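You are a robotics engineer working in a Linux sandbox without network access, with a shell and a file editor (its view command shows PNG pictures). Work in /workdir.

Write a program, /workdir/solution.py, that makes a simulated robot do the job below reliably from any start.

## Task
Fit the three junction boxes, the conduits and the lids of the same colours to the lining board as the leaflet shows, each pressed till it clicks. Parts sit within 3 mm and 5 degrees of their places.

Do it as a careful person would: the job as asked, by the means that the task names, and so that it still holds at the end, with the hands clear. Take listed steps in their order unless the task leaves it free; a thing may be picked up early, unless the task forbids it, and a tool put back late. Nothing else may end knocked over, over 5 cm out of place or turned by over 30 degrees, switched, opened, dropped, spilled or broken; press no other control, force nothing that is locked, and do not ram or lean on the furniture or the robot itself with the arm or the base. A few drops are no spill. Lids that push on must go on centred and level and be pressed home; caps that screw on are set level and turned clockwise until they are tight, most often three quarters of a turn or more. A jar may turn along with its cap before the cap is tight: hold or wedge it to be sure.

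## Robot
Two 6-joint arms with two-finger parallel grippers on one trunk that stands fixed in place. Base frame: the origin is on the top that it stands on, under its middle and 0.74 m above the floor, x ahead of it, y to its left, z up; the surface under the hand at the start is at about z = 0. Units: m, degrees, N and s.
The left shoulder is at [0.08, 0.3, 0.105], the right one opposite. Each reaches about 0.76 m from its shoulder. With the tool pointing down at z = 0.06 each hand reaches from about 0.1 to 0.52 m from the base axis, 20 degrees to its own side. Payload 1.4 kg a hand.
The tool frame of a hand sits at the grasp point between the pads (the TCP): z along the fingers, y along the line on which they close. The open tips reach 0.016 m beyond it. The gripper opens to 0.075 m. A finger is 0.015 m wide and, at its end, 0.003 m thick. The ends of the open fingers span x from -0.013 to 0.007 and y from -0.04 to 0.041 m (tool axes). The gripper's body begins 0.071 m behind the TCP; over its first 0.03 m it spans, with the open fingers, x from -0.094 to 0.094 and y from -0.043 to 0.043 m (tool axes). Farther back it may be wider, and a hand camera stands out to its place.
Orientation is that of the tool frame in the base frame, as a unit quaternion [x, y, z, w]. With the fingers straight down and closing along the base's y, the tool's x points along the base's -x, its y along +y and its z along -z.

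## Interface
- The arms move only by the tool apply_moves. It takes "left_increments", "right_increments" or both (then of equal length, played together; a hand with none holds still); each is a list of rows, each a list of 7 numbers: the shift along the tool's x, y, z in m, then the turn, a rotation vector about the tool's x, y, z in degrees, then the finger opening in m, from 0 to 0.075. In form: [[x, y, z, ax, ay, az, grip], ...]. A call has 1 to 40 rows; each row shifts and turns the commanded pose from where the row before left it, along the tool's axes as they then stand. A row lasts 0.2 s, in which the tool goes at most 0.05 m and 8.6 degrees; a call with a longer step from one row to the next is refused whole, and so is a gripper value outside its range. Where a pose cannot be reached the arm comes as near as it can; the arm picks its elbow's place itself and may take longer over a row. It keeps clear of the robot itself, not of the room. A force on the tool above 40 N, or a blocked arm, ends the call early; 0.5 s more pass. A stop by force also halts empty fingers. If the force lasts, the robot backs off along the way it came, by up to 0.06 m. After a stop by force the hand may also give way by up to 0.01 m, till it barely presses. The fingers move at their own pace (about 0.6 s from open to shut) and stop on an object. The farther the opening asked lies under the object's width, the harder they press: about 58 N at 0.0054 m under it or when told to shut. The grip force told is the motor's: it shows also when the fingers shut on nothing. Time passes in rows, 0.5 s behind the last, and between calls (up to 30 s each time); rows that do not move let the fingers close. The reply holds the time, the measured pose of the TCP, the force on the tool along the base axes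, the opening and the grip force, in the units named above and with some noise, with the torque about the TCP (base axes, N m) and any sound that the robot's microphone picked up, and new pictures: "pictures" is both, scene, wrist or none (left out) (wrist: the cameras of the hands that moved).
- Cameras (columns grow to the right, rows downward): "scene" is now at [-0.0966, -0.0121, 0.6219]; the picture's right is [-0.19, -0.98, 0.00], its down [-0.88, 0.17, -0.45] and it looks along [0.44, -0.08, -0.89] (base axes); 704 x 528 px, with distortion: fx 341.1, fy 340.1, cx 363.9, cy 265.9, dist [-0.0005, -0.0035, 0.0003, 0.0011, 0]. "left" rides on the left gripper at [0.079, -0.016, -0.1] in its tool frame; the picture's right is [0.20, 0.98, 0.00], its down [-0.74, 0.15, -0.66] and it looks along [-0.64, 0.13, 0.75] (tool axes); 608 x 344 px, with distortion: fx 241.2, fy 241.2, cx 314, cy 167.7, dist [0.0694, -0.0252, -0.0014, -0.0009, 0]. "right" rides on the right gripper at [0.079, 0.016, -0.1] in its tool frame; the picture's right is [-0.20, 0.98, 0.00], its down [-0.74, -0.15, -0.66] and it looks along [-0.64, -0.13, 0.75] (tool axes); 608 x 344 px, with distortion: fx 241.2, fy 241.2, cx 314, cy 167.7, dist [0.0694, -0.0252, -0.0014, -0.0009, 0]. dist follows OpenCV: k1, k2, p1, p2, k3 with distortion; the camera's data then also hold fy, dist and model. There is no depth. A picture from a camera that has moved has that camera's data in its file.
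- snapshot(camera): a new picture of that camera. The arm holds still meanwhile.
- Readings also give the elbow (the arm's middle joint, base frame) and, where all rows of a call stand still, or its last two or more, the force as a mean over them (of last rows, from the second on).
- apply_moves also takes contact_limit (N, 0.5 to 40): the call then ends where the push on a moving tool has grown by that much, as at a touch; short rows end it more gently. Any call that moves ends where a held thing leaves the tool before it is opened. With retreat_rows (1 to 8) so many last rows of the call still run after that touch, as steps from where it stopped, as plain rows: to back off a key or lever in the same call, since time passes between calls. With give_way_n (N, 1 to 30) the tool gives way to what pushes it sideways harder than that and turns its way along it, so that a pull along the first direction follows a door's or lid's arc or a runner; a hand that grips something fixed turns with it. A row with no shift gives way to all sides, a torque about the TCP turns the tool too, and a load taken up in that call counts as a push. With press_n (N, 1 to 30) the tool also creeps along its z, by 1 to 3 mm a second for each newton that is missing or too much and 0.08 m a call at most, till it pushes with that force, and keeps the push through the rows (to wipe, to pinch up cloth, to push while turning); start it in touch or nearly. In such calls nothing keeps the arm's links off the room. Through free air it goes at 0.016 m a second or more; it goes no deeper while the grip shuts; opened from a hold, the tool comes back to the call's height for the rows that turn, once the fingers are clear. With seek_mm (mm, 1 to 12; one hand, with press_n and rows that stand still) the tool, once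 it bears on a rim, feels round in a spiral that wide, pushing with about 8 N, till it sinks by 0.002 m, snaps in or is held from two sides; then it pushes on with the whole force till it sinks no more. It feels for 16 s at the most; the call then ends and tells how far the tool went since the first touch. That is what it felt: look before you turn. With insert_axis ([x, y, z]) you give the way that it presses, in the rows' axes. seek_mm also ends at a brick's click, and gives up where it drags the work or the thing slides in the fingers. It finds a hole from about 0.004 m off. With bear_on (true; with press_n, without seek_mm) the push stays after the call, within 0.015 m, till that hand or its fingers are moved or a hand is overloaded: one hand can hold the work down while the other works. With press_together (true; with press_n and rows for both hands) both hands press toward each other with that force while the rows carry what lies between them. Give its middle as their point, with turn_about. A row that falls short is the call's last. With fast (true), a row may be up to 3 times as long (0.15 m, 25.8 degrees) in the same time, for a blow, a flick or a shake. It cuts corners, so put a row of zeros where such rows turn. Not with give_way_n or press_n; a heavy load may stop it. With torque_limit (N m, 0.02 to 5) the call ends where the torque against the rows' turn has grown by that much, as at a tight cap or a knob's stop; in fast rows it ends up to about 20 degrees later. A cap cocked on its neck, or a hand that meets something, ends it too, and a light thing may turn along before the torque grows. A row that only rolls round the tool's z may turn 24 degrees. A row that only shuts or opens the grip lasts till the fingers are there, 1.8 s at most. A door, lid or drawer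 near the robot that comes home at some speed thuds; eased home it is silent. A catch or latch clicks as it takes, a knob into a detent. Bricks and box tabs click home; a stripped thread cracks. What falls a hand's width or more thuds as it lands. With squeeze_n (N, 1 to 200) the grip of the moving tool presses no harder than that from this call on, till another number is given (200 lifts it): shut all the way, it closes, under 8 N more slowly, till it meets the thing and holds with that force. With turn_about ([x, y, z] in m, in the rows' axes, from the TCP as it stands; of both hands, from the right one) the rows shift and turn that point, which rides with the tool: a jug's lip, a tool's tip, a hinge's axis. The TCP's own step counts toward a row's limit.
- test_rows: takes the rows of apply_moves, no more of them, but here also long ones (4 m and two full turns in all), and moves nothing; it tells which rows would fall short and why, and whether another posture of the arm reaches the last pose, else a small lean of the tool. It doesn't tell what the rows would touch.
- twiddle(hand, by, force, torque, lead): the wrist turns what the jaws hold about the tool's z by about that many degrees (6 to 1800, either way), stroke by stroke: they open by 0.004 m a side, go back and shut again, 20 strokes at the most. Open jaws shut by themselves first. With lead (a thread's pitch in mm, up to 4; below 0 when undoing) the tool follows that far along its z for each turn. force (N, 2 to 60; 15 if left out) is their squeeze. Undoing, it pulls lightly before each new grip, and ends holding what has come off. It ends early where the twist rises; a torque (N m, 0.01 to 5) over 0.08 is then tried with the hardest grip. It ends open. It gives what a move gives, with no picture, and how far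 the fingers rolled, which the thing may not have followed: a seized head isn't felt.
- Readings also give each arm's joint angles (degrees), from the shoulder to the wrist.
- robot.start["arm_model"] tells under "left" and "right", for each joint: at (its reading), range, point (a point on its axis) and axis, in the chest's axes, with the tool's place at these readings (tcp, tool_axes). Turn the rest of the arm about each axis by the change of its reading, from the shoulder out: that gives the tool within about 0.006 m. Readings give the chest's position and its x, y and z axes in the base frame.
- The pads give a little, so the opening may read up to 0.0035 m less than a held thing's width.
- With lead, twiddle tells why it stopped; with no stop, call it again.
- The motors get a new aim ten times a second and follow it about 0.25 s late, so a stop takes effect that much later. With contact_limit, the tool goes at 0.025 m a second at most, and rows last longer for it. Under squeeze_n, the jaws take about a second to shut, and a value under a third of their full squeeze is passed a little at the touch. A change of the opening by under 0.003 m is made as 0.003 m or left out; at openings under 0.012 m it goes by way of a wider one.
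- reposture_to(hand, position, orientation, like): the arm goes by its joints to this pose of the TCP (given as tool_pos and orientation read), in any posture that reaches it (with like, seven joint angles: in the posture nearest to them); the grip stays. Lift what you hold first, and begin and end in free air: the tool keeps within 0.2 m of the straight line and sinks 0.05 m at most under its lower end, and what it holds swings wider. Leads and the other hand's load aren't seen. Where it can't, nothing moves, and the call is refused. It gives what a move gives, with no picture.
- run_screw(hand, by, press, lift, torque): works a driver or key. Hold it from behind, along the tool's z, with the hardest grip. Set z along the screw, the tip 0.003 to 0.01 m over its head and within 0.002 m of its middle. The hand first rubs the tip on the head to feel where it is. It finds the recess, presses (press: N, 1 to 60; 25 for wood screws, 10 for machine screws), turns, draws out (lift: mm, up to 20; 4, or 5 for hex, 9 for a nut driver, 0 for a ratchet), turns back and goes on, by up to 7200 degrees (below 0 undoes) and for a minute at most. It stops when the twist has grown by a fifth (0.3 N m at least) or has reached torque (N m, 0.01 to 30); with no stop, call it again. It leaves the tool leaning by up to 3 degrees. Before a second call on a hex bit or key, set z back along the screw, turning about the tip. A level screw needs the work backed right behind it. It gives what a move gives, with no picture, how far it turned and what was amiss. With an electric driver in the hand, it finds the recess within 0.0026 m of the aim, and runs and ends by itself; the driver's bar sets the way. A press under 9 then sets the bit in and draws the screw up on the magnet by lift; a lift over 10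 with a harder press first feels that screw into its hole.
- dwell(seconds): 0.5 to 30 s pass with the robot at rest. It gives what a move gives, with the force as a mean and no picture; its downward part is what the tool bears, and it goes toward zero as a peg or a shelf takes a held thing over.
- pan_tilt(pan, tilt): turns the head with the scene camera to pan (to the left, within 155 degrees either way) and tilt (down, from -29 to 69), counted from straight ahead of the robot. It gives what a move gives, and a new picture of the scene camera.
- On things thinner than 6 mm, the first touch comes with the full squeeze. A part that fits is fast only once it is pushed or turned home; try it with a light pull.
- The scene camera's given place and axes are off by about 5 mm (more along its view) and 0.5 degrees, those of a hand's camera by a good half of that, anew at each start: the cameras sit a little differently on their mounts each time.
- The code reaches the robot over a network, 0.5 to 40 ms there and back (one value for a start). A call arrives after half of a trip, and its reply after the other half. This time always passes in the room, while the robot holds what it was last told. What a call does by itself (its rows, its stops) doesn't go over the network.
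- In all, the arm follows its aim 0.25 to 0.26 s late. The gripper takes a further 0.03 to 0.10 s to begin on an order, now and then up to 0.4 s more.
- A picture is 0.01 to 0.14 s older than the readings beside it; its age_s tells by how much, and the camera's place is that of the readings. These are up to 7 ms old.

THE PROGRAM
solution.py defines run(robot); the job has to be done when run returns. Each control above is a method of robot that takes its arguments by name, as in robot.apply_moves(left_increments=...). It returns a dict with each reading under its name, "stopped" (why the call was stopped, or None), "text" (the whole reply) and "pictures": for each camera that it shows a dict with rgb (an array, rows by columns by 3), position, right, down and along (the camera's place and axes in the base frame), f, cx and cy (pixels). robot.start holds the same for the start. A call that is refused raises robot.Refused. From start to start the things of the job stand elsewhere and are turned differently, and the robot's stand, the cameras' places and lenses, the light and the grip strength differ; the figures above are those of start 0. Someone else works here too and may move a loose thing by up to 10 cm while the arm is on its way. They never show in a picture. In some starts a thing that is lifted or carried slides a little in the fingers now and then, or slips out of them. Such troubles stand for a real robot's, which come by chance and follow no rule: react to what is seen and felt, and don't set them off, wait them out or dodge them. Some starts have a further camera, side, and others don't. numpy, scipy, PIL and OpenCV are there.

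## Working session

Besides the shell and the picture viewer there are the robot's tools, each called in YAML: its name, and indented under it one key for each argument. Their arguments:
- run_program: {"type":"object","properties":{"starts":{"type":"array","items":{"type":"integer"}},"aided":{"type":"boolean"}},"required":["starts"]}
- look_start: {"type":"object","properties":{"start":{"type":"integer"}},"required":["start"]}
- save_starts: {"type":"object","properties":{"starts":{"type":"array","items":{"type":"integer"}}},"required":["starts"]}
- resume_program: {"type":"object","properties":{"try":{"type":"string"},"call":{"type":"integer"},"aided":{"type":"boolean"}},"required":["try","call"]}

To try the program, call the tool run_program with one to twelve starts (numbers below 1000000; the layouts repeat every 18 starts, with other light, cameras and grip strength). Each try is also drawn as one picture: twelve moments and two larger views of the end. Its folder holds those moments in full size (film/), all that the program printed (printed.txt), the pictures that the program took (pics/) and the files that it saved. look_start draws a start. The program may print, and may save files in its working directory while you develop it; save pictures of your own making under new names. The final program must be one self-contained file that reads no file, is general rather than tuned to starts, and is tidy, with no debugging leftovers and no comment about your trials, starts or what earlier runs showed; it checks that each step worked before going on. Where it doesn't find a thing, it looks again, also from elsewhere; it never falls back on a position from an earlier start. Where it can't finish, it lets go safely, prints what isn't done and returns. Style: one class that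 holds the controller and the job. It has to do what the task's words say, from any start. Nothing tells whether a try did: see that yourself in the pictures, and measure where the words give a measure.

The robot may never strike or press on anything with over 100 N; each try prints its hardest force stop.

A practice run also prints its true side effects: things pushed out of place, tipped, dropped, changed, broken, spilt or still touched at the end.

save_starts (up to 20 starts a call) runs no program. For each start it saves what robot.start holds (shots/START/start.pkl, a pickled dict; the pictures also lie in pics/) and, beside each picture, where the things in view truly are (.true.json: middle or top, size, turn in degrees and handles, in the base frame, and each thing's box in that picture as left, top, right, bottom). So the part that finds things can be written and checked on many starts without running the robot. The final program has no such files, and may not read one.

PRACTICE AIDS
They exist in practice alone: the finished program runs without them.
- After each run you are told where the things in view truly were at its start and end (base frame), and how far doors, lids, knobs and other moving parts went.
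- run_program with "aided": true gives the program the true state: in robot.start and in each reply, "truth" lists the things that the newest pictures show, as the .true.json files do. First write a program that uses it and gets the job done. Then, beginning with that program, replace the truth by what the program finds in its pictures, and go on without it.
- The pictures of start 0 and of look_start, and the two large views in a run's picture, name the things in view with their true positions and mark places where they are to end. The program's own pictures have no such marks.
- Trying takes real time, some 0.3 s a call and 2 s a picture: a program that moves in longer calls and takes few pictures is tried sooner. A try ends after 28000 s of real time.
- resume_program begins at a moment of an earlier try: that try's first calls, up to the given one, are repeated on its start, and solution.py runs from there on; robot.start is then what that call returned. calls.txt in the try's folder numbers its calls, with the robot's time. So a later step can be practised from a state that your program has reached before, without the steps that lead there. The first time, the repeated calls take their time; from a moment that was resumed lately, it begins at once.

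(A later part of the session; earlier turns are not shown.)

```bash
cd /workdir && cat src/a_geometry.py src/b_models.py
```

```text
"""Fit the junction boxes, conduits and lids to the lining board.

Lengths are in metres and angles in degrees, except in the shape models, which are in
millimetres. Poses are 4x4 matrices; most helpers also take stacks of them.
"""
import re
from functools import lru_cache, partial
from itertools import product
from types import SimpleNamespace

import cv2
import numpy as np
from scipy.spatial import ConvexHull
from scipy.spatial.transform import Rotation

# ---------------------------------------------------------------- poses

inv = np.linalg.inv
norm = partial(np.linalg.norm, axis=-1)


def shift(x=0.0, y=0.0, z=0.0):
    offset = np.stack(np.broadcast_arrays(x, y, z), -1)
    pose = np.zeros(offset.shape[:-1] + (4, 4)) + np.eye(4)
    pose[..., :3, 3] = offset
    return pose


def turn(axis, degrees):
    angle, i, j = np.radians(degrees), (axis + 1) % 3, (axis + 2) % 3
    pose = np.zeros(np.shape(angle) + (4, 4)) + np.eye(4)
    pose[..., i, i] = pose[..., j, j] = np.cos(angle)
    pose[..., j, i], pose[..., i, j] = np.sin(angle), -np.sin(angle)
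    return pose


rx, ry, rz = (partial(turn, axis) for axis in range(3))


def twist(step):
    """The pose of a shift followed by a rotation vector (radians)."""
    step = np.asarray(step, float)
    pose = shift(step[..., 0], step[..., 1], step[..., 2])
    pose[..., :3, :3] = Rotation.from_rotvec(step[..., 3:]).as_matrix()
    return pose


def between(a, b):
    """The twist, in the axes of a, that leads from pose a to pose b."""
    step = inv(a) @ b
    return np.concatenate([step[..., :3, 3], Rotation.from_matrix(step[..., :3, :3]).as_rotvec()], -1)


def apart(a, b):
    """Distance and angle between two poses."""
    step = between(a, b)
    return norm(step[..., :3]), np.degrees(norm(step[..., 3:]))


def move(pose, points):
    return points @ pose[..., :3, :3].swapaxes(-1, -2) + pose[..., None, :3, 3]


def spread(millimetres, degrees):
    """Covariance of a twist with these standard deviations."""
    return np.diag(np.r_[np.ones(3) * millimetres / 1000, np.radians(np.ones(3) * degrees)] ** 2)


def carried(doubt, frame):
    """A twist covariance given in `frame` (a pose in some body), as it shows at the body's origin."""
    slopes = between(np.eye(4), frame @ twist(1e-5 * np.eye(6)) @ inv(frame)).T / 1e-5
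    return slopes @ doubt @ slopes.T


def ramp(value, low, high):
    return np.clip((value - low) / (high - low), 0, 1)


# ---------------------------------------------------------------- arms
# Joints: azimuth, shoulder, elbow, wrist pitch, wrist side tilt, roll.

SIDE = {'left': 1.0, 'right': -1.0}
DOWN = np.diag([-1.0, 1.0, -1.0, 1.0])
UPPER_ARM, FOREARM, WRIST, HAND = 0.264, (0.245, 0.0, 0.06), 0.074, (-0.044, 0.0, -0.1663)
LOWEST = np.array([-140.0, -80, 28, -82, -80, -112])
HIGHEST = np.array([140.0, 110, 168, 83, 80, 112])
STRETCHED = 23  # the elbow's angle below which the arm is too nearly straight to be steered


def links(hand, joints):
    """Frames of the shoulder, elbow, both wrist joints and the tool."""
    q = np.moveaxis(np.asarray(joints, float), -1, 0)
    shoulder = shift(0.06, 0.3 * SIDE[hand], 0.105) @ rz(q[0]) @ shift(0.02) @ ry(q[1])
    elbow = shoulder @ shift(z=UPPER_ARM) @ ry(q[2] - 90)
    pitch = elbow @ shift(*FOREARM) @ ry(q[3] - 90)
    side = pitch @ shift(z=-WRIST) @ rx(q[4])
    return shoulder, elbow, pitch, side, side @ rz(q[5]) @ shift(*HAND) @ DOWN


def forward(hand, joints):
    return links(hand, joints)[-1]


def inverse(hand, tool):
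    """Elbow-up joint angles of a tool pose; NaN where it is out of reach."""
    x, y, z = np.moveaxis((tool @ shift(*HAND))[..., :3, 3] - (0.06, 0.3 * SIDE[hand], 0.105), -1, 0)
    azimuth = np.degrees(np.arctan2(y, x))
    along = (rz(-azimuth) @ tool)[..., :3, 2]
    side, lean = np.degrees(np.arcsin(np.clip(along[..., 1], -1, 1))), np.arctan2(along[..., 0], -along[..., 2])
    out, up = np.hypot(x, y) - WRIST * np.sin(lean) - 0.02, z + WRIST * np.cos(lean)
    span = np.hypot(out, up)
    cosine = (UPPER_ARM ** 2 + span ** 2 - norm(FOREARM) ** 2) / (2 * UPPER_ARM * span)
    shoulder = np.arctan2(out, up) - np.arccos(np.where(abs(cosine) < 1, cosine, np.nan))
    forearm = np.arctan2(out - UPPER_ARM * np.sin(shoulder), up - UPPER_ARM * np.cos(shoulder))
    forearm = np.degrees(forearm + np.arctan2(FOREARM[2], FOREARM[0]))
    shoulder, lean = np.degrees(shoulder), np.degrees(lean)
    rest = rx(-side) @ ry(lean) @ rz(-azimuth) @ tool @ DOWN
    roll = np.degrees(np.arctan2(rest[..., 1, 0], rest[..., 0, 0]))
    return np.stack([azimuth, shoulder, forearm - shoulder, 180 - lean - forearm, side, roll], -1)


def arm_spheres(hand, joints):
    """Centres of spheres that cover the forearm and the wrist."""
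    _, elbow, pitch, side, _ = (frame[..., :3, 3] for frame in links(hand, joints))
    return np.stack([side, *np.linspace(pitch, elbow, 6)], -2)


def off_upper_arm(hand, joints, points):
    """Distances of points from the upper arm's middle line."""
    local = move(inv(links(hand, joints)[0]), points)
    local[..., 2] -= np.clip(local[..., 2], 0, UPPER_ARM)
    return norm(local)


def raised(joints, degrees):
    """The same posture with the whole arm swung up at the shoulder."""
    return joints - np.multiply.outer(degrees, (0, 1, 0, 0, 0, 0))


def slack(joints):
    """Degrees left to the nearest joint limit."""
    return np.nan_to_num(np.minimum(joints - LOWEST, HIGHEST - joints), nan=-99).min(-1)


# ---------------------------------------------------------------- shapes
# A model is a union of convex solids, each given by its corners and its material.

ORANGE, BLUE, GREEN, WOOD, DARK, PALE, METAL, BACKGROUND = range(8)
COLOURS = {ORANGE: 'orange', BLUE: 'blue', GREEN: 'green'}
TABLE = ((-0.05, 0.74), (-0.9, 0.92))
BOARD_TOP = 0.040
HOLES = {ORANGE: (-70, 130), BLUE: (-70, -130), GREEN: (70, -130)}
NOTCHES = {ORANGE: (270,), BLUE: (0, 90), GREEN: (90, 180)}
CLIPS = ((-70, 75, 0), (-70, -75, 0), (70, -75, 0), (70, 173.5, 0), (-33, -130, 90), (33, -130, 90))
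# Length, middle and heading of each conduit on the board.
CONDUITS = {'short': (104, 0, -130, 0), 'medium': (224, -70, 0, 90), 'long': (292, 70, 34, 90)}
# Sections of a finger: z, front x, back x, thickness.
FINGER = np.array([(15, 6, -4.6, 2.7), (3, 6.4, -15, 3.8), (-22, 8.8, -32, 8), (-44, 9.2, -53, 17), (-60, 8.3, -86, 28)])


def block(x0, x1, y0, y1, z0, z1):
    return np.array([(x, y, z) for x in (x0, x1) for y in (y0, y1) for z in (z0, z1)], float)


def square(half, z0, z1):
    return block(-half, half, -half, half, z0, z1)


def cylinder(radius, z0, z1):
    angles = np.arange(24) * np.pi / 12
    return np.array([(radius * np.cos(a), radius * np.sin(a), z) for a in angles for z in (z0, z1)])


def build(solids, spacing=2.5):
    """Face planes for ray casting, points along the edges, and bounding boxes."""
    planes, counts, edges = [], [], []
    for corners, _ in solids:
        hull = ConvexHull(corners)
        faces = hull.equations
        distinct = faces[np.unique(faces.round(4) + 0.0, axis=0, return_index=True)[1]]
        planes.append(distinct * (1, 1, 1, 0.001))
        counts.append(len(distinct))
        for i, triangle in enumerate(hull.simplices):
            for corner, j in enumerate(hull.neighbors[i]):
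                if j > i and faces[i, :3] @ faces[j, :3] < 0.9999:
                    a, b = corners[np.delete(triangle, corner)]
                    count = max(1, round(norm(b - a) / spacing))
                    edges += [((a + (b - a) * (k + 0.5) / count) / 1000, (b - a) / norm(b - a), faces[i, :3], faces[j, :3])
                              for k in range(count)]
    points, tangents, left, right = np.array(edges).swapaxes(0, 1)
    return SimpleNamespace(
        planes=np.vstack(planes), first=np.cumsum(counts) - counts, owner=np.repeat(np.arange(len(solids)), counts),
        materials=np.array([material for _, material in solids]), points=points, tangents=tangents, left=left, right=right,
        corners=np.vstack([corners for corners, _ in solids]) / 1000,
        bounds=np.array([(corners.min(0), corners.max(0)) for corners, _ in solids]) / 1000)


def board_model():
    """Origin: middle of the top face."""
    half, solids = 24.2, []
    for x, holes in ((-70, (-130, 130)), (70, (-130,))):
        cuts = [-200] + [y + side * half for y in holes for side in (-1, 1)] + [200]
        solids += [(block(x - half, x + half, y0, y1, -15, 0), WOOD) for y0, y1 in zip(cuts[::2], cuts[1::2])]
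    solids += [(block(x0, x1, -200, 200, -15, 0), WOOD) for x0, x1 in ((-115, -70 - half), (half - 70, 70 - half), (70 + half, 115))]
    solids += [(block(-115, 115, y - 20, y + 20, -40, -15), WOOD) for y in (-180, 0, 180)]
    for colour, (x, y) in HOLES.items():
        solids.append((block(x - 20, x + 20, np.sign(y) * 167, np.sign(y) * 179, 0, 0.3), colour))
    cheek = np.array([(x, y, z) for x, z in ((10.5, 0), (14.5, 0), (14.5, 34), (12.6, 34), (10.5, 29)) for y in (-7, 7)])
    for x, y, heading in CLIPS:
        place = shift(x, y) @ rz(heading)
        solids += [(move(place, corners), METAL) for corners in (block(-10.5, 10.5, -7, 7, 0, 12.5), cheek, cheek * (-1, 1, 1))]
    solids.append((block(55.5, 84.5, 180.5, 185.6, 0, 34), METAL))
    solids += [(block(x - 12, x + 12, 200 * side, 222 * side, -40, -37), METAL) for x in (-70, 70) for side in (-1, 1)]
    return build(solids)


def rack_model():
    solids = [block(-40, 40, -88, 88, 0, 3)]
    for x in (-34, 34):
        solids.append(block(x - 6, x + 6, -88, 88, 0, 12))
        solids += [block(x - 6, x + 6, y - 2.5, y + 2.5, 12, 23) for slot in (-56, 4, 66) for y in (slot - 13, slot + 13)]
    return build([(corners, WOOD) for corners in solids])


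def leaflet_model():
    """The sheet leans back; it is cut into strips so that its bounding boxes hug it."""
    steps = np.linspace(0, 1, 13)
    strips = [np.array([(x, y, 265 * t) for t in pair for x in (142 * t - 92, 96) for y in (-211, 211)]) for pair in zip(steps, steps[1:])]
    return build([(corners, PALE) for corners in strips], 8)


def box_model(colour):
    """Origin: where the body rests on the board. Each notch has a stop for its conduit behind it."""
    solids = [np.vstack([square(23.4, -9.5, 0), square(21, -12, 0)]), square(28, 0, 3)]
    cheek = np.array([(x, y, z) for x in (24.6, 28) for y, z in ((11, 0), (28, 0), (28, 41), (12.8, 41), (11, 37.6))])
    stop = np.vstack([block(14.4, 17.4, -4, 4, 0, 27), block(14.4, 15.4, -4, 4, 0, 31)])
    notched = [cheek, cheek * (1, -1, 1), block(24.6, 28, -11, 11, 0, 11.5), stop]
    for heading in (0, 90, 180, 270):
        wall = notched if heading in NOTCHES[colour] else [block(24.6, 28, -28, 28, 0, 41)]
        solids += [move(rz(heading), corners) for corners in wall]
    return build([(corners, colour) for corners in solids])


def lid_model(colour):
    """Origin: where the plate rests on the box."""
    return build([(corners, colour) for corners in (square(23.8, -5, 0), square(28, 0, 3), cylinder(7.8, 3, 23))])


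def conduit_model(length):
    """Origin: the middle, with x along the axis."""
    return build([(move(ry(90), cylinder(10, -length / 2, length / 2)), PALE)])


def stand_model():
    """The arms' feet and shoulders and the camera mast, in the base frame."""
    solids = [np.vstack([square(25, 0, 1), square(25, 449, 450) - (175, 0, 0)]), square(45, 0, 35)]
    for y in (-300, 300):
        solids += [block(15, 105, y - 45, y + 45, 0, 170), block(22, 98, y - 102, y + 102, 0, 8)]
    return build([(corners, DARK) for corners in solids], 50)


def finger_sections(gap):
    return np.array([[(front, 0, z), (front, thick, z), (0.7 * back + 0.3 * front, 0.8 * thick, z), (back, 0, z)]
                     for z, front, back, thick in FINGER]) + (0, gap / 2, 0)


@lru_cache(maxsize=None)
def finger_model(gap):
    rings = finger_sections(gap)
    return build([(np.vstack(pair) * (1, side, 1), DARK) for pair in zip(rings, rings[1:]) for side in (-1, 1)])


PALM = build([(block(-96, 7, -70, 70, -130, -60), DARK)], 50)
LINKS = [build([(corners, DARK)], 50) for corners in (
    square(42, -40, 300), block(-40, 270, -38, 38, -35, 95), square(42, -110, 35), square(42, -110, 0), block(-96, 100, -70, 70, -130, 15))]


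def hand_spheres(hand, gap):
    """Centres and radii of spheres that cover a hand, in the tool's frame; each finger counts as a whole wedge."""
    tip, root = block(-4.6, 6, 0, 2.7, 15, 15)[::2], block(-92, 9, 0, 28, -58, -58)[::2]
    sections = np.linspace(tip, root, 13) + (0, 500 * gap, 0)
    finger = np.linspace(sections[:, :2], sections[:, 2:], 4).reshape(-1, 3)
    spheres = [(*point, 0) for point in np.vstack([finger, finger * (1, -1, 1)])]
    spheres += [(x, y, -84, 22) for x in (-76, -44, -12) for y in (-24, 0, 24)] + [(-44, 0, z, 33) for z in (-115, -145, -175)]
    spheres += [(79, -16 * SIDE[hand], -106, 20), (48, -10 * SIDE[hand], -108, 16), (18, 0, -108, 16)]
    return np.array(spheres) / 1000


def fold_room(hand, joints):
    """How far the hand stays from the zone round its upper arm that the robot refuses to enter."""
    spheres = hand_spheres(hand, 0)
    spheres = spheres[spheres[:, 3] > 0]
    return (off_upper_arm(hand, joints, move(forward(hand, joints), spheres[:, :3])) - spheres[:, 3]).min(-1) - 0.07


def clearance(things, points, radii, most=0.03, table=True):
    """The least distance from each set of spheres to the table and to the things' bounding boxes."""
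    radii = np.broadcast_to(radii, points.shape[:-1]).ravel()
    gaps = np.minimum(points[..., 2].ravel() - radii, most) if table else np.full(len(radii), most)
    for thing in things:
        local, (low, high) = move(inv(thing.pose), points.reshape(-1, 3)), thing.model.bounds.swapaxes(0, 1)
        near = np.flatnonzero(np.maximum(low.min(0) - local, local - high.max(0)).max(1) < gaps + radii)
        for a, b in zip(low, high):
            out = np.maximum(a - local[near], local[near] - b)
            gaps[near] = np.minimum(gaps[near], norm(np.maximum(out, 0)) + np.minimum(out.max(1), 0) - radii[near])
    return gaps.reshape(points.shape[:-1]).min(-1)


def grasp_poses(floor, headings, tilts, places=(0,)):
    """Tool poses in a part's frame with the pads over `places` along x and the lowest fingertip corner at `floor`."""
    poses = []
    for turned in (rz(heading) @ ry(-tilt) @ DOWN for heading in headings for tilt in tilts):
        lowest = move(turned, finger_sections(0)[:, ::3].reshape(-1, 3))[:, 2].min()
        x, y, _ = move(turned, np.array([-1.5, 0, 10]))[0]
        poses += [shift((place - x) / 1000, -y / 1000, (floor - lowest) / 1000) @ turned for place in places]
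    return np.array(poses)


def make_parts():
    """The parts in the leaflet's order.

    rest: height of the origin over the table; hover: lift that clears the fingers of it; gate: offset from its seat at which it is
    lined up, clear of all clips; catch: height at which it may get caught; sway: how far to feel about there; alike: turns that
    leave it the same; guesses: poses that it is easily mistaken for; spin: how far it may turn between the pads.
    """
    tilts, quarters, parts = np.arange(-24, 49, 8), rz([0, 90, 180, 270]), []
    for colour, (x, y) in HOLES.items():
        parts.append(dict(name=COLOURS[colour] + ' box', kind='box', material=colour, model=box_model(colour), width=0.056, length=0,
                          seat=shift(x / 1000, y / 1000), rest=0.012, hover=0.052, gate=(0.002 * np.sign(x), 0, 0.042), catch=0.012,
                          sway=(0.007, 0.007), alike=quarters[:1], guesses=quarters, spin=0,
                          grasps=grasp_poses(5, (0, 90, 180, 270), tilts)))
    for name, (length, x, y, heading) in CONDUITS.items():
        parts.append(dict(name=name + ' conduit', kind='conduit', material=PALE, model=conduit_model(length), width=0.020,
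                          length=length / 1000, seat=shift(x / 1000, y / 1000, 0.0235) @ rz(heading), rest=0.010, hover=0.040,
                          gate=(0, 0, 0.036), catch=0.0175, sway=(0.007 + length / 60000, 0.003),
                          alike=(rz([[0], [180]]) @ rx(np.arange(-30, 31, 10))).reshape(-1, 4, 4), guesses=quarters[:1], spin=0,
                          grasps=grasp_poses(-7, (0,), tilts[1:-1], np.arange(-7, 8) * length / 20)))
    for colour, (x, y) in HOLES.items():
        parts.append(dict(name=COLOURS[colour] + ' lid', kind='lid', material=colour, model=lid_model(colour), width=0.0156, length=0,
                          seat=shift(x / 1000, y / 1000, 0.041), rest=0.005, hover=0.040, gate=(0, 0, 0.014), catch=0.005,
                          sway=(0.005, 0.005), alike=quarters, guesses=quarters[:1], spin=3,
                          grasps=grasp_poses(6, range(0, 90, 15), tilts)))
    return [SimpleNamespace(pose=None, doubt=None, holder=None, grasp=None, taken=None, fitted=False, plans=[], failures=[], **part)
            for part in parts]
```

```bash
cd /workdir && cat src/c_vision.py src/d_head.py
```

```text
# ---------------------------------------------------------------- pictures
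# A scene is a list of (model, pose in the camera's frame); the thing sought comes first.


def prepare(shot, camera):
    """A picture with its lens data and, for each material, how much each pixel looks like it."""
    rgb = shot['rgb'].astype(np.float32)
    level = np.log(cv2.GaussianBlur(rgb, (0, 0), 0.8) + 6)
    level[..., 0] += 0.08 * ramp(rgb[..., 0], 244, 254) * (rgb[..., 1] < 200)
    red, blue, light = level[..., 0] - level[..., 1], level[..., 2] - level[..., 1], level.mean(2)
    exposed = (light > 3.5) & (light < 5.5)
    for radius in (0.25, 0.15, 0.08, 0.06):
        grey = exposed & (np.hypot(red, blue) < radius)
        if grey.any():
            red, blue = red - np.median(red[grey]), blue - np.median(blue[grey])
    looks = np.zeros((8,) + light.shape, np.float32)
    looks[ORANGE] = np.maximum(ramp(red, 0.32, 0.45), ramp(red + 0.6 * blue, 0.09, 0.17) * ramp(red, 0.12, 0.22))
    looks[ORANGE] *= ramp(-blue - 0.25 * red, 0, 0.06)
    looks[BLUE] = ramp(blue - red, 0.2, 0.45) * ramp(blue, 0.08, 0.2)
    looks[GREEN] = ramp(-red, 0.12, 0.35) * ramp(-blue, 0.05, 0.2)
    looks[WOOD] = ramp(red - blue, 0.08, 0.25) * ramp(red, -0.1, 0) * ramp(-blue - 0.25 * red, -0.06, 0) * (1 - looks[ORANGE])
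    looks[DARK] = 1.6 * ramp(-light, -5.1, -3.5)
    axes, _, back = np.linalg.svd(np.array([shot['right'], shot['down'], shot['along']]).T)
    given = shift(*shot['position'])
    given[:3, :3] = axes @ back
    lens = np.array([[shot['f'], 0, shot['cx']], [0, shot.get('fy', shot['f']), shot['cy']], [0, 0, 1.0]])
    return SimpleNamespace(camera=camera, given=given, lens=lens, distortion=np.array(shot.get('dist', [0.0] * 5), float),
                           size=np.array(light.shape[::-1]), looks=looks, light=light,
                           sharp=np.log(cv2.GaussianBlur(rgb, (0, 0), 0.6) + 20))


def project(picture, points):
    k1, k2, p1, p2, k3 = picture.distortion.tolist()
    depth = np.maximum(points[..., 2], 1e-3)
    x, y = points[..., 0] / depth, points[..., 1] / depth
    r = np.minimum(x * x + y * y, 3.0)
    gain = 1 + r * (k1 + r * (k2 + r * k3))
    x, y = x * gain + 2 * p1 * x * y + p2 * (r + 2 * x * x), y * gain + p1 * (r + 2 * y * y) + 2 * p2 * x * y
    return np.stack([x, y], -1) * picture.lens.diagonal()[:2] + picture.lens[:2, 2]


def rays(picture, pixels):
    pixels = np.asarray(pixels, float).reshape(-1, 1, 2)
    flat = cv2.undistortPoints(pixels, picture.lens, picture.distortion).reshape(-1, 2)
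    return np.c_[flat, np.ones(len(flat))]


def inside(picture, pixels, border=0):
    return ((pixels > border) & (pixels < picture.size - 1 - border)).all(-1)


def sample(image, pixels):
    return cv2.remap(image, pixels.astype(np.float32), None, cv2.INTER_LINEAR, borderMode=cv2.BORDER_REPLICATE)


def disc(width):
    return cv2.getStructuringElement(cv2.MORPH_ELLIPSE, (width, width))


def ridges(light, cell):
    """How much each cell of a plan view looks like a light strip no wider than a conduit."""
    return ramp(cv2.morphologyEx(light, cv2.MORPH_TOPHAT, disc(2 * round(0.015 / cell) + 1)), 0.03, 0.15)


def plan_view(pictures, height, cell, area=TABLE):
    """A grid over the table at this height, and a function that resamples one image a picture on it."""
    grid = np.stack(np.meshgrid(np.arange(*area[0], cell), np.arange(*area[1], cell), height, indexing='ij'), -1)[:, :, 0]
    pixels = [project(picture, move(inv(picture.pose), grid)) for picture in pictures]
    off_centre = np.array([abs(2 * at / picture.size - 1).max(-1) for picture, at in zip(pictures, pixels)])

    def resample(images):
        layers = np.array([sample(image.astype(np.float32), at) for image, at in zip(images, pixels)])
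        return np.take_along_axis(layers, off_centre.argmin(0)[None], 0)[0] * (off_centre.min(0) < 0.99)

    return grid, resample


def best_overlay(views, grid, patches, headings):
    """Score and pose at which weighted rectangles (view, weight, x0, x1, y0, y1) cover the most of plan views."""
    cell, best = 1000 * (grid[1, 0, 0] - grid[0, 0, 0]), (-np.inf, None)
    radius = int(np.hypot(*abs(np.array(patches)[:, 2:].reshape(-1, 2, 2)).max((0, 2))) / cell) + 1
    offsets = np.c_[np.mgrid[-radius:radius + 1, -radius:radius + 1].reshape(2, -1).T * cell, np.zeros((2 * radius + 1) ** 2)]
    for heading in headings:
        x, y, _ = move(rz(-heading), offsets).T.reshape(3, 2 * radius + 1, -1)
        kernels = np.zeros((len(views),) + x.shape, np.float32)
        for view, weight, x0, x1, y0, y1 in patches:
            kernels[view] += weight * ramp(np.minimum(x - x0, x1 - x), -cell / 2, cell / 2) * ramp(np.minimum(y - y0, y1 - y), -cell / 2, cell / 2)
        score = sum(cv2.filter2D(view, -1, kernel, borderType=cv2.BORDER_CONSTANT) for view, kernel in zip(views, kernels))
        score /= np.maximum(kernels, 0).sum()
        if score.max() > best[0]:
            best = score.max(), shift(*grid.reshape(-1, 3)[score.argmax()]) @ rz(heading)
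    return best


def cast(scene, directions):
    """Depth, material, surface normal and scene index of what each ray meets first."""
    count = len(directions)
    depth, material = np.full(count, 9.0), np.full(count, BACKGROUND)
    normal, which = np.zeros((count, 3)), np.full(count, -1)
    units = directions / norm(directions)[:, None]
    for index, (model, pose) in enumerate(scene):
        middle = move(pose, model.corners.mean(0))[0]
        near = np.flatnonzero(norm(np.cross(units, middle)) < norm(move(pose, model.corners) - middle).max())
        normals = model.planes[:, :3] @ pose[:3, :3].T
        slope = (directions[near] @ normals.T + 1e-12).astype(np.float32)
        reach = (normals @ pose[:3, 3] - model.planes[:, 3]).astype(np.float32) / slope
        entries = np.where(slope < 0, reach, np.float32(-9))
        enter = np.maximum.reduceat(entries, model.first, axis=1)
        leave = np.minimum.reduceat(np.where(slope > 0, reach, np.float32(9)), model.first, axis=1)
        enter[(enter >= leave) | (enter < 0.005)] = 9
        hit = enter.min(1) < depth[near]
        solid, near = enter[hit].argmin(1), near[hit]
        face = np.where(model.owner == solid[:, None], entries[hit], -9).argmax(1)
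        depth[near], material[near], normal[near], which[near] = enter[hit].min(1), model.materials[solid], normals[face], index
    return depth, material, normal, which


def render(picture, scene, cell=4):
    """Coarse images of the depth, the material and the scene index that the picture should show."""
    grid = np.mgrid[0:picture.size[0]:cell, 0:picture.size[1]:cell].T
    depth, material, _, which = cast(scene, rays(picture, grid + (cell - 1) / 2))
    return [cv2.resize(image.reshape(grid.shape[:2]).astype(np.float32), tuple(picture.size), interpolation=cv2.INTER_NEAREST)
            for image in (depth, material, which)]


def visible_edges(picture, scene, most=1500):
    """Points on the first model's edges that should show, with the materials on both sides of them."""
    model, pose = scene[0]
    points, eye = move(pose, model.points), inv(pose)[:3, 3] - model.points
    left, right = (eye * model.left).sum(1) > 0, (eye * model.right).sum(1) > 0
    rounded = (model.left * model.right).sum(1) > 0.9
    pixels = project(picture, points)
    shown = np.flatnonzero(np.where(rounded, left != right, left | right) & inside(picture, pixels, 3)
                           & (norm(points[:, :2]) < 1.7 * points[:, 2]))
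    if len(shown) < 10:
        return None
    shown = shown[np.linspace(0, len(shown) - 1, min(most, len(shown))).astype(int)]
    points, pixels = points[shown], pixels[shown]
    along = project(picture, points + 1e-4 * model.tangents[shown] @ pose[:3, :3].T) - pixels
    along /= norm(along)[:, None] + 1e-12
    across = along @ [[0, 1], [-1, 0]]
    probes = pixels + np.array([-1.6, -0.05, 0.05, 1.6])[:, None, None] * across
    depth, material, normal, which = (a.reshape(4, -1, *a.shape[1:]) for a in cast(scene, rays(picture, probes)))
    nearest = depth[1:3].min(0) - points[:, 2]
    keep = (nearest > -0.0015) & (nearest < 0.002) & (which[1:3] == 0).any(0)
    keep &= (material[1] != material[2]) | ((normal[1] * normal[2]).sum(1) < 0.8) | (abs(depth[1] - depth[2]) > 0.004)
    keep &= (material[0] == material[1]) & (material[2] == material[3]) & (material[1:3] != DARK).any(0)
    if keep.sum() < 10:
        return None
    return SimpleNamespace(points=model.points[shown[keep]], pixels=pixels[keep], along=along[keep], across=across[keep],
                           behind=material[0, keep], ahead=material[3, keep])


def match_edges(picture, edges, reach):
    """For each edge point, how far across it the picture's best edge lies, and how good that is."""
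    steps = np.arange(-reach - 2, reach + 2.01, 0.5)
    pixels = edges.pixels[:, None] + steps[:, None] * edges.across[:, None]
    profile = sum(sample(picture.sharp, pixels + k * edges.along[:, None]) for k in (-1.5, 0, 1.5)) / 3
    slope = norm(profile[:, 5:-3] - profile[:, 3:-5])
    looks, rows = np.array([sample(image, pixels) for image in picture.looks]), np.arange(len(pixels))
    behind, ahead = looks[edges.behind, rows], looks[edges.ahead, rows]
    change = (behind - ahead)[:, :-8] - (behind - ahead)[:, 8:]
    crease = np.where(edges.behind[:, None] <= WOOD, 0.5 * np.minimum(behind[:, :-8], behind[:, 8:]), 0.5)
    unmarked = (edges.behind == edges.ahead) | (np.minimum(edges.behind, edges.ahead) > DARK)
    quality = np.where(unmarked[:, None], crease, ramp(change, 0, 0.67)) * slope / (slope + 0.08) * ramp(slope, 0.015, 0.04)
    quality *= np.exp(-0.5 * (steps[4:-4] / reach) ** 2)
    quality = quality[:, 1:-1] * (slope[:, 1:-1] >= slope[:, :-2]) * (slope[:, 1:-1] > slope[:, 2:])
    best = quality.argmax(1)
    before, at, after = (slope[rows, best + k] for k in range(3))
    refinement = 0.25 * np.clip((before - after) / np.minimum(before - 2 * at + after, -1e-6), -1, 1)
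    return steps[best + 5] + refinement, quality[rows, best]


def contrast(picture, material, pixels, outward, width):
    """How well each pixel lies on the outline of a material; pale things show only as a step in brightness."""
    image, width = (picture.light, width / 3) if material == PALE else (picture.looks[material], width)
    image, reach = cv2.GaussianBlur(image, (0, 0), 0.6 * width), 0.7 * width * outward
    step = sample(image, pixels - reach) - sample(image, pixels + reach)
    return np.maximum(step, -0.5 * step) / (abs(step) + 0.12) if material == PALE else step


def align(picture, scene, doubt, count=1500):
    """Coarse pose of the first model: a random search for where its outline meets changes of material."""
    (model, prior), rng = scene[0], np.random.default_rng(0)
    steps = rng.multivariate_normal(np.zeros(6), doubt, 3 * count)
    best, weights = np.zeros(6), inv(doubt)
    uncovered = (render(picture, scene[1:])[1] != DARK).astype(np.float32)
    for number, width in enumerate((10, 7, 5, 3)):
        edges = visible_edges(picture, [(model, prior @ twist(best))] + scene[1:] * (number > 0))
        if edges is None:
            break
        material = np.minimum(edges.behind, edges.ahead)
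        odds = ((edges.behind != edges.ahead) | (material == PALE)) * np.array([3, 3, 3, 1, 0, 1, 0, 0])[material]
        if np.count_nonzero(odds) < 10:
            break
        chosen = rng.choice(len(odds), min(np.count_nonzero(odds), 250), replace=False, p=odds / odds.sum())
        outward = edges.across[chosen] * np.where(edges.behind == material, 1, -1)[chosen, None]
        steps[0] = best
        pixels = project(picture, move(prior @ twist(steps), edges.points[chosen]).astype(np.float32))
        support = np.zeros(pixels.shape[:2])
        for kind in set(material[chosen]):
            mine = material[chosen] == kind
            support[:, mine] = contrast(picture, kind, pixels[:, mine], outward[mine], width)
        score = (support * inside(picture, pixels) * sample(uncovered, pixels)).mean(1) - 0.002 * (steps @ weights * steps).sum(1)
        elite = steps[np.argsort(-score)[:count // 30]]
        best = elite[0]
        steps = rng.choice(elite, count) + rng.multivariate_normal(np.zeros(6), 0.3 * np.cov(elite.T) + 0.002 * doubt, count)
    return prior @ twist(best)


def track(picture, scene, doubt, start=None, reaches=(6, 4, 2.5, 2)):
    """Fine pose of the first model by a robust fit of its edges, with its covariance and the share that fits."""
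    (model, prior), weights = scene[0], inv(doubt)
    pose = prior if start is None else start
    for reach in reaches:
        edges = visible_edges(picture, [(model, pose)] + scene[1:])
        if edges is None:
            return SimpleNamespace(pose=prior, doubt=doubt, fit=0.0, count=0)
        offset, quality = match_edges(picture, edges, reach)
        goal = edges.pixels + offset[:, None] * edges.across
        for scale in (reach / 2, reach / 3.5, max(reach / 6, 0.5)):
            nudged = pose @ twist(np.r_[np.zeros((1, 6)), 1e-5 * np.eye(6)])
            misses = ((goal - project(picture, move(nudged, edges.points))) * edges.across).sum(-1)
            miss, slopes = misses[0], (misses[0] - misses[1:]) / 1e-5
            weighted = 0.45 * slopes * quality / (1 + (miss / scale) ** 2) ** 2
            information = weighted @ slopes.T + weights
            pose = pose @ twist(np.linalg.solve(information, weighted @ miss - weights @ between(prior, pose)))
    fit = np.mean((abs(miss) < 1) & (quality > 0.1))
    return SimpleNamespace(pose=pose, doubt=inv(information), fit=fit, count=len(miss))


def overhang(picture, scene):
    """How far the first model, a tube, must slide for its nearest end in view to meet the first break in its even skin."""
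    model, pose = scene[0]
    (half, radius, _), eye = model.corners.max(0), inv(pose)[:3, 3]
    slides = np.arange(-min(0.06, 0.8 * half), 0.04, 0.0005)
    facing = np.arctan2(eye[2], eye[1]) + np.radians(np.linspace(-50, 50, 9))
    for side in np.sign(eye[0]) * np.array([1, -1]):
        skin = move(pose, shift(side * (half + slides[:, None]), radius * np.cos(facing), radius * np.sin(facing))[..., :3, 3])
        pixels = project(picture, skin)
        cover = cast(scene[1:], (skin / skin[..., 2:]).reshape(-1, 3))[0].reshape(skin.shape[:2])
        shown = (inside(picture, pixels, 2) & (cover > skin[..., 2] - 0.004)).mean(1) > 0.7
        colours = sample(picture.sharp, pixels)
        change = np.median(norm(colours[4:] - colours[:-4]), axis=1) * shown[4:] * shown[:-4]
        if change.max() > 0.12:
            first = np.argmax(change > max(0.1, 0.3 * change.max()))
            return side * slides[2 + first + change[first:first + 8].argmax()]
    return None


# ---------------------------------------------------------------- the job

WIDEST = 0.075
TUCKED = (-15, 85, 70, 0, 0)
PARKED, REARED = (136, 38, 50, 75, 0, 0), (126, -24, 70, 50, 0, 0)
FRICTION = np.array([0.2, 0.65, -0.7, 0.7, 0.5, 0.45])
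STIFFNESS = np.array([80, 80, 80, 10, 10, 10])  # N m per radian
# The errors of a camera's place: joint offsets, then twists of the base, of the hand, and one that changes with posture.
ARM_ERROR = np.r_[0, 0.8, 0.4, 0, 0, 0, 0, 0, -0.002, 0, np.radians(-0.9), 0, np.zeros(12)]
ARM_DOUBT = np.diag(np.r_[np.square([1.5, 1.5, 1.5, 3.5, 2.5, 3.5]), spread((12, 6, 2.5), (0.3, 0.4, 0.1)).diagonal(),
                          spread(2, 1.5).diagonal(), spread(2, 0.4).diagonal()])
DOUBTS = {'left': ARM_DOUBT, 'right': ARM_DOUBT,
          'scene': np.diag(np.r_[np.zeros(12), spread((4, 4, 7), 0.5).diagonal(), spread(1, 0.25).diagonal()])}
ON_TABLE = spread((8, 8, 0.3), (0.1, 0.1, 8))
FIXED = spread(0.01, 0.001)


class Setback(Exception):
    """A step did not work as planned."""


class Fitter:
    """Finds the parts, carries them to the board, presses them home and checks them."""

    def __init__(self, robot):
        self.robot, self.reply = robot, robot.start
        self.aim = {hand: self.reading(hand) for hand in SIDE}
        self.opening = dict.fromkeys(SIDE, WIDEST)
        self.mount = {hand: inv(self.aim[hand]) @ prepare(robot.start['pictures'][hand], hand).given for hand in SIDE}
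        self.fingers = {hand: inv(self.mount[hand]) for hand in SIDE}
        self.error = {camera: ARM_ERROR * (camera in SIDE) for camera in DOUBTS}
        self.doubt = dict(DOUBTS)
        self.last_place = dict.fromkeys(self.error, np.eye(4))
        self.calibrated, self.parked, self.clicked = set(), set(), False
        self.board, self.rack, self.leaflet, self.stand = (
            SimpleNamespace(name=name, model=model(), pose=None, doubt=ON_TABLE, holder=None)
            for name, model in (('board', board_model), ('rack', rack_model), ('leaflet', leaflet_model), ('stand', stand_model)))
        self.stand.pose = np.eye(4)
        self.parts = make_parts()

    # ------------------------------------------------------------ where things are

    def reading(self, hand):
        turned = Rotation.from_quat(self.reply[hand + '_orientation']).as_rotvec()
        return twist(np.r_[self.reply[hand + '_tool_pos'], turned])

    def joints(self, hand):
        return inverse(hand, self.reading(hand))

    def camera_pose(self, camera, given, error):
        """Where a camera that is read to be at `given` truly is, with these errors."""
        offset = twist(error[..., 12:18] + error[..., 18:])
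        if camera not in SIDE:
            return given @ offset
        joints = inverse(camera, given @ inv(self.mount[camera])) + error[..., :6]
        return twist(error[..., 6:12]) @ forward(camera, joints) @ offset @ inv(self.fingers[camera])

    def tool_offset(self, hand):
        return twist(self.error[hand][12:18] + self.error[hand][18:])

    def tool_pose(self, hand, joints=None):
        """The true pose of the tool at these joint readings."""
        joints, error = self.joints(hand) if joints is None else joints, self.error[hand]
        return twist(error[6:12]) @ forward(hand, joints + error[:6]) @ self.tool_offset(hand)

    def joints_for(self, hand, tool):
        """The joint readings at which the tool truly has this pose."""
        error = self.error[hand]
        return inverse(hand, inv(twist(error[6:12])) @ tool @ inv(self.tool_offset(hand))) - error[:6]

    def standing(self, without=None):
        """Everything whose place is known and that no hand holds."""
        return [thing for thing in (self.board, self.rack, self.leaflet, self.stand, *self.parts)
                if thing.pose is not None and thing.holder is None and thing is not without]

    def arms(self, pictures):
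        """The links of the arms that did not take these pictures."""
        return [SimpleNamespace(model=model, pose=pose) for hand in SIDE if hand != pictures[0].camera
                for model, pose in zip(LINKS, links(hand, self.joints(hand)))]

    def load(self, hand):
        return next((part for part in self.parts if part.holder == hand), None)

    # ------------------------------------------------------------ looking

    def take_picture(self, camera):
        picture = prepare(self.robot.snapshot(camera=camera)['pictures'][camera], camera)
        distance, angle = apart(self.last_place[camera], picture.given)
        kept = np.r_[np.ones(18), np.full(6, 0.98 * np.exp(-distance / 0.25 - angle / 60))]
        self.error[camera], self.doubt[camera] = self.error[camera] * kept, self.doubt[camera] * np.outer(kept, kept)
        self.doubt[camera][18:, 18:] += (1 - kept[-1] ** 2) * DOUBTS[camera][18:, 18:]
        self.last_place[camera] = picture.given
        picture.pose = self.camera_pose(camera, picture.given, self.error[camera])
        return picture

    def scene(self, picture, without=None):
        """The models that may hide something in this picture."""
        scene, hand = [(thing.model, inv(picture.pose) @ thing.pose) for thing in self.standing(without)], picture.camera
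        if hand in SIDE:
            tool, part = self.fingers[hand], self.load(hand)
            scene += [(finger_model(round(1000 * self.reply[hand + '_finger_gap'])), tool), (PALM, tool)]
            if part is not None and part is not without:
                scene.append((part.model, tool @ inv(part.grasp)))
        return scene

    def sight(self, picture, thing, guesses=np.eye(4)[None], least=0.4, by_end=False):
        """Fit a standing thing's model to a picture, and correct both its pose and the camera's by what is seen."""
        camera = picture.camera
        error, doubt = self.error[camera], self.doubt[camera]
        expected = inv(self.camera_pose(camera, picture.given, error + np.r_[np.zeros((1, 24)), 1e-5 * np.eye(24)])) @ thing.pose
        slopes = between(expected[0], expected[1:]).T / 1e-5
        total, others = slopes @ doubt @ slopes.T + thing.doubt, self.scene(picture, thing)
        rough = align(picture, [(thing.model, expected[0])] + others, total + spread(4, 0.5))
        fits = [track(picture, [(thing.model, expected[0] @ guess)] + others, carried(total, inv(guess)), rough @ guess)
                for guess in guesses]
        best = int(np.argmax([found.fit + 0.03 * (found is fits[0]) for found in fits]))
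        found, guess = fits[best], guesses[best]
        if found.fit < least or found.count < 40:
            return False
        if by_end:
            slide = overhang(picture, [(thing.model, found.pose)] + others)
            if slide is None:
                return False
            found.pose = found.pose @ shift(slide)
            guess = shift((inv(expected[0]) @ found.pose)[0, 3])
        gain, pose = doubt @ slopes.T @ inv(total), thing.pose
        for _ in range(3):
            miss = between(inv(self.camera_pose(camera, picture.given, error)) @ pose, found.pose @ inv(guess))
            error, pose = error + gain @ miss, pose @ twist(thing.doubt @ inv(total) @ miss)
        self.error[camera], self.doubt[camera] = error, doubt - gain @ (total - carried(found.doubt, guess)) @ gain.T
        thing.pose, picture.pose = pose @ guess, self.camera_pose(camera, picture.given, error)
        return True

    def sight_fingers(self, picture):
        """Measure where the fingers are in their camera's view; the camera is least sure along that view."""
        hand = picture.camera
        model, nominal = finger_model(round(1000 * self.reply[hand + '_finger_gap'])), inv(self.mount[hand])
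        scene, doubt = [(model, nominal), (PALM, nominal)], carried(spread((3, 3, 6), 0.3), self.mount[hand])
        offsets = product((-0.007, 0, 0.007), (-0.005, 0, 0.005), (-0.009, 0, 0.009))
        fits = [track(picture, scene, doubt, shift(*offset) @ nominal, (10, 6, 4, 2.5, 2)) for offset in offsets]
        found = max(fits, key=lambda found: found.fit)
        if found.fit > 0.55:
            self.fingers[hand] = found.pose
        return found.fit > 0.55

    def sight_load(self, picture, part):
        """Correct how a part sits in the hand: the pads centre and square it, but it can slide and swivel between them."""
        tool, pads = self.fingers[picture.camera], part.taken @ shift(z=0.008)
        scene = [(part.model, tool @ inv(part.taken))] + self.scene(picture, part)
        nudges = [shift(x, 0, z) for x, z in product((0, -0.003, 0.003), repeat=2)]
        slips = [shift(0.005), shift(-0.005), shift(z=0.006), shift(z=0.012), *ry([-15, -7, 7, 15])]

        def merit(found):
            distance, angle = apart(part.taken, inv(found.pose) @ tool)
            return found.fit - min(0.08, 12 * distance + 0.015 * angle)

        def search(grasp, changes, slide, swivel, reach):
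            doubt = carried(spread((slide, 0.4, slide), (0.3, swivel, 0.3)), pads) + spread(0, (0, 0, part.spin))
            starts = [tool @ change @ inv(grasp) for change in changes]
            return max((track(picture, scene, doubt, start, (reach, 6, 4, 2.5, 2)) for start in starts), key=merit)

        found = search(part.grasp, nudges, 2, 1.5, 6)
        while found.fit < 0.8:
            slipped = search(inv(found.pose) @ tool, slips, 5, 6, 10)
            if merit(slipped) < merit(found) + 0.04:
                break
            found = slipped
        if found.fit < 0.45:
            return False
        part.grasp = inv(found.pose) @ tool
        distance, angle = apart(part.taken, part.grasp)
        if distance > 0.005 or angle > 4:
            part.taken = part.taken @ twist(between(part.taken, part.grasp) * (1, 0, 1, 0, 1, 0))
        return True
```

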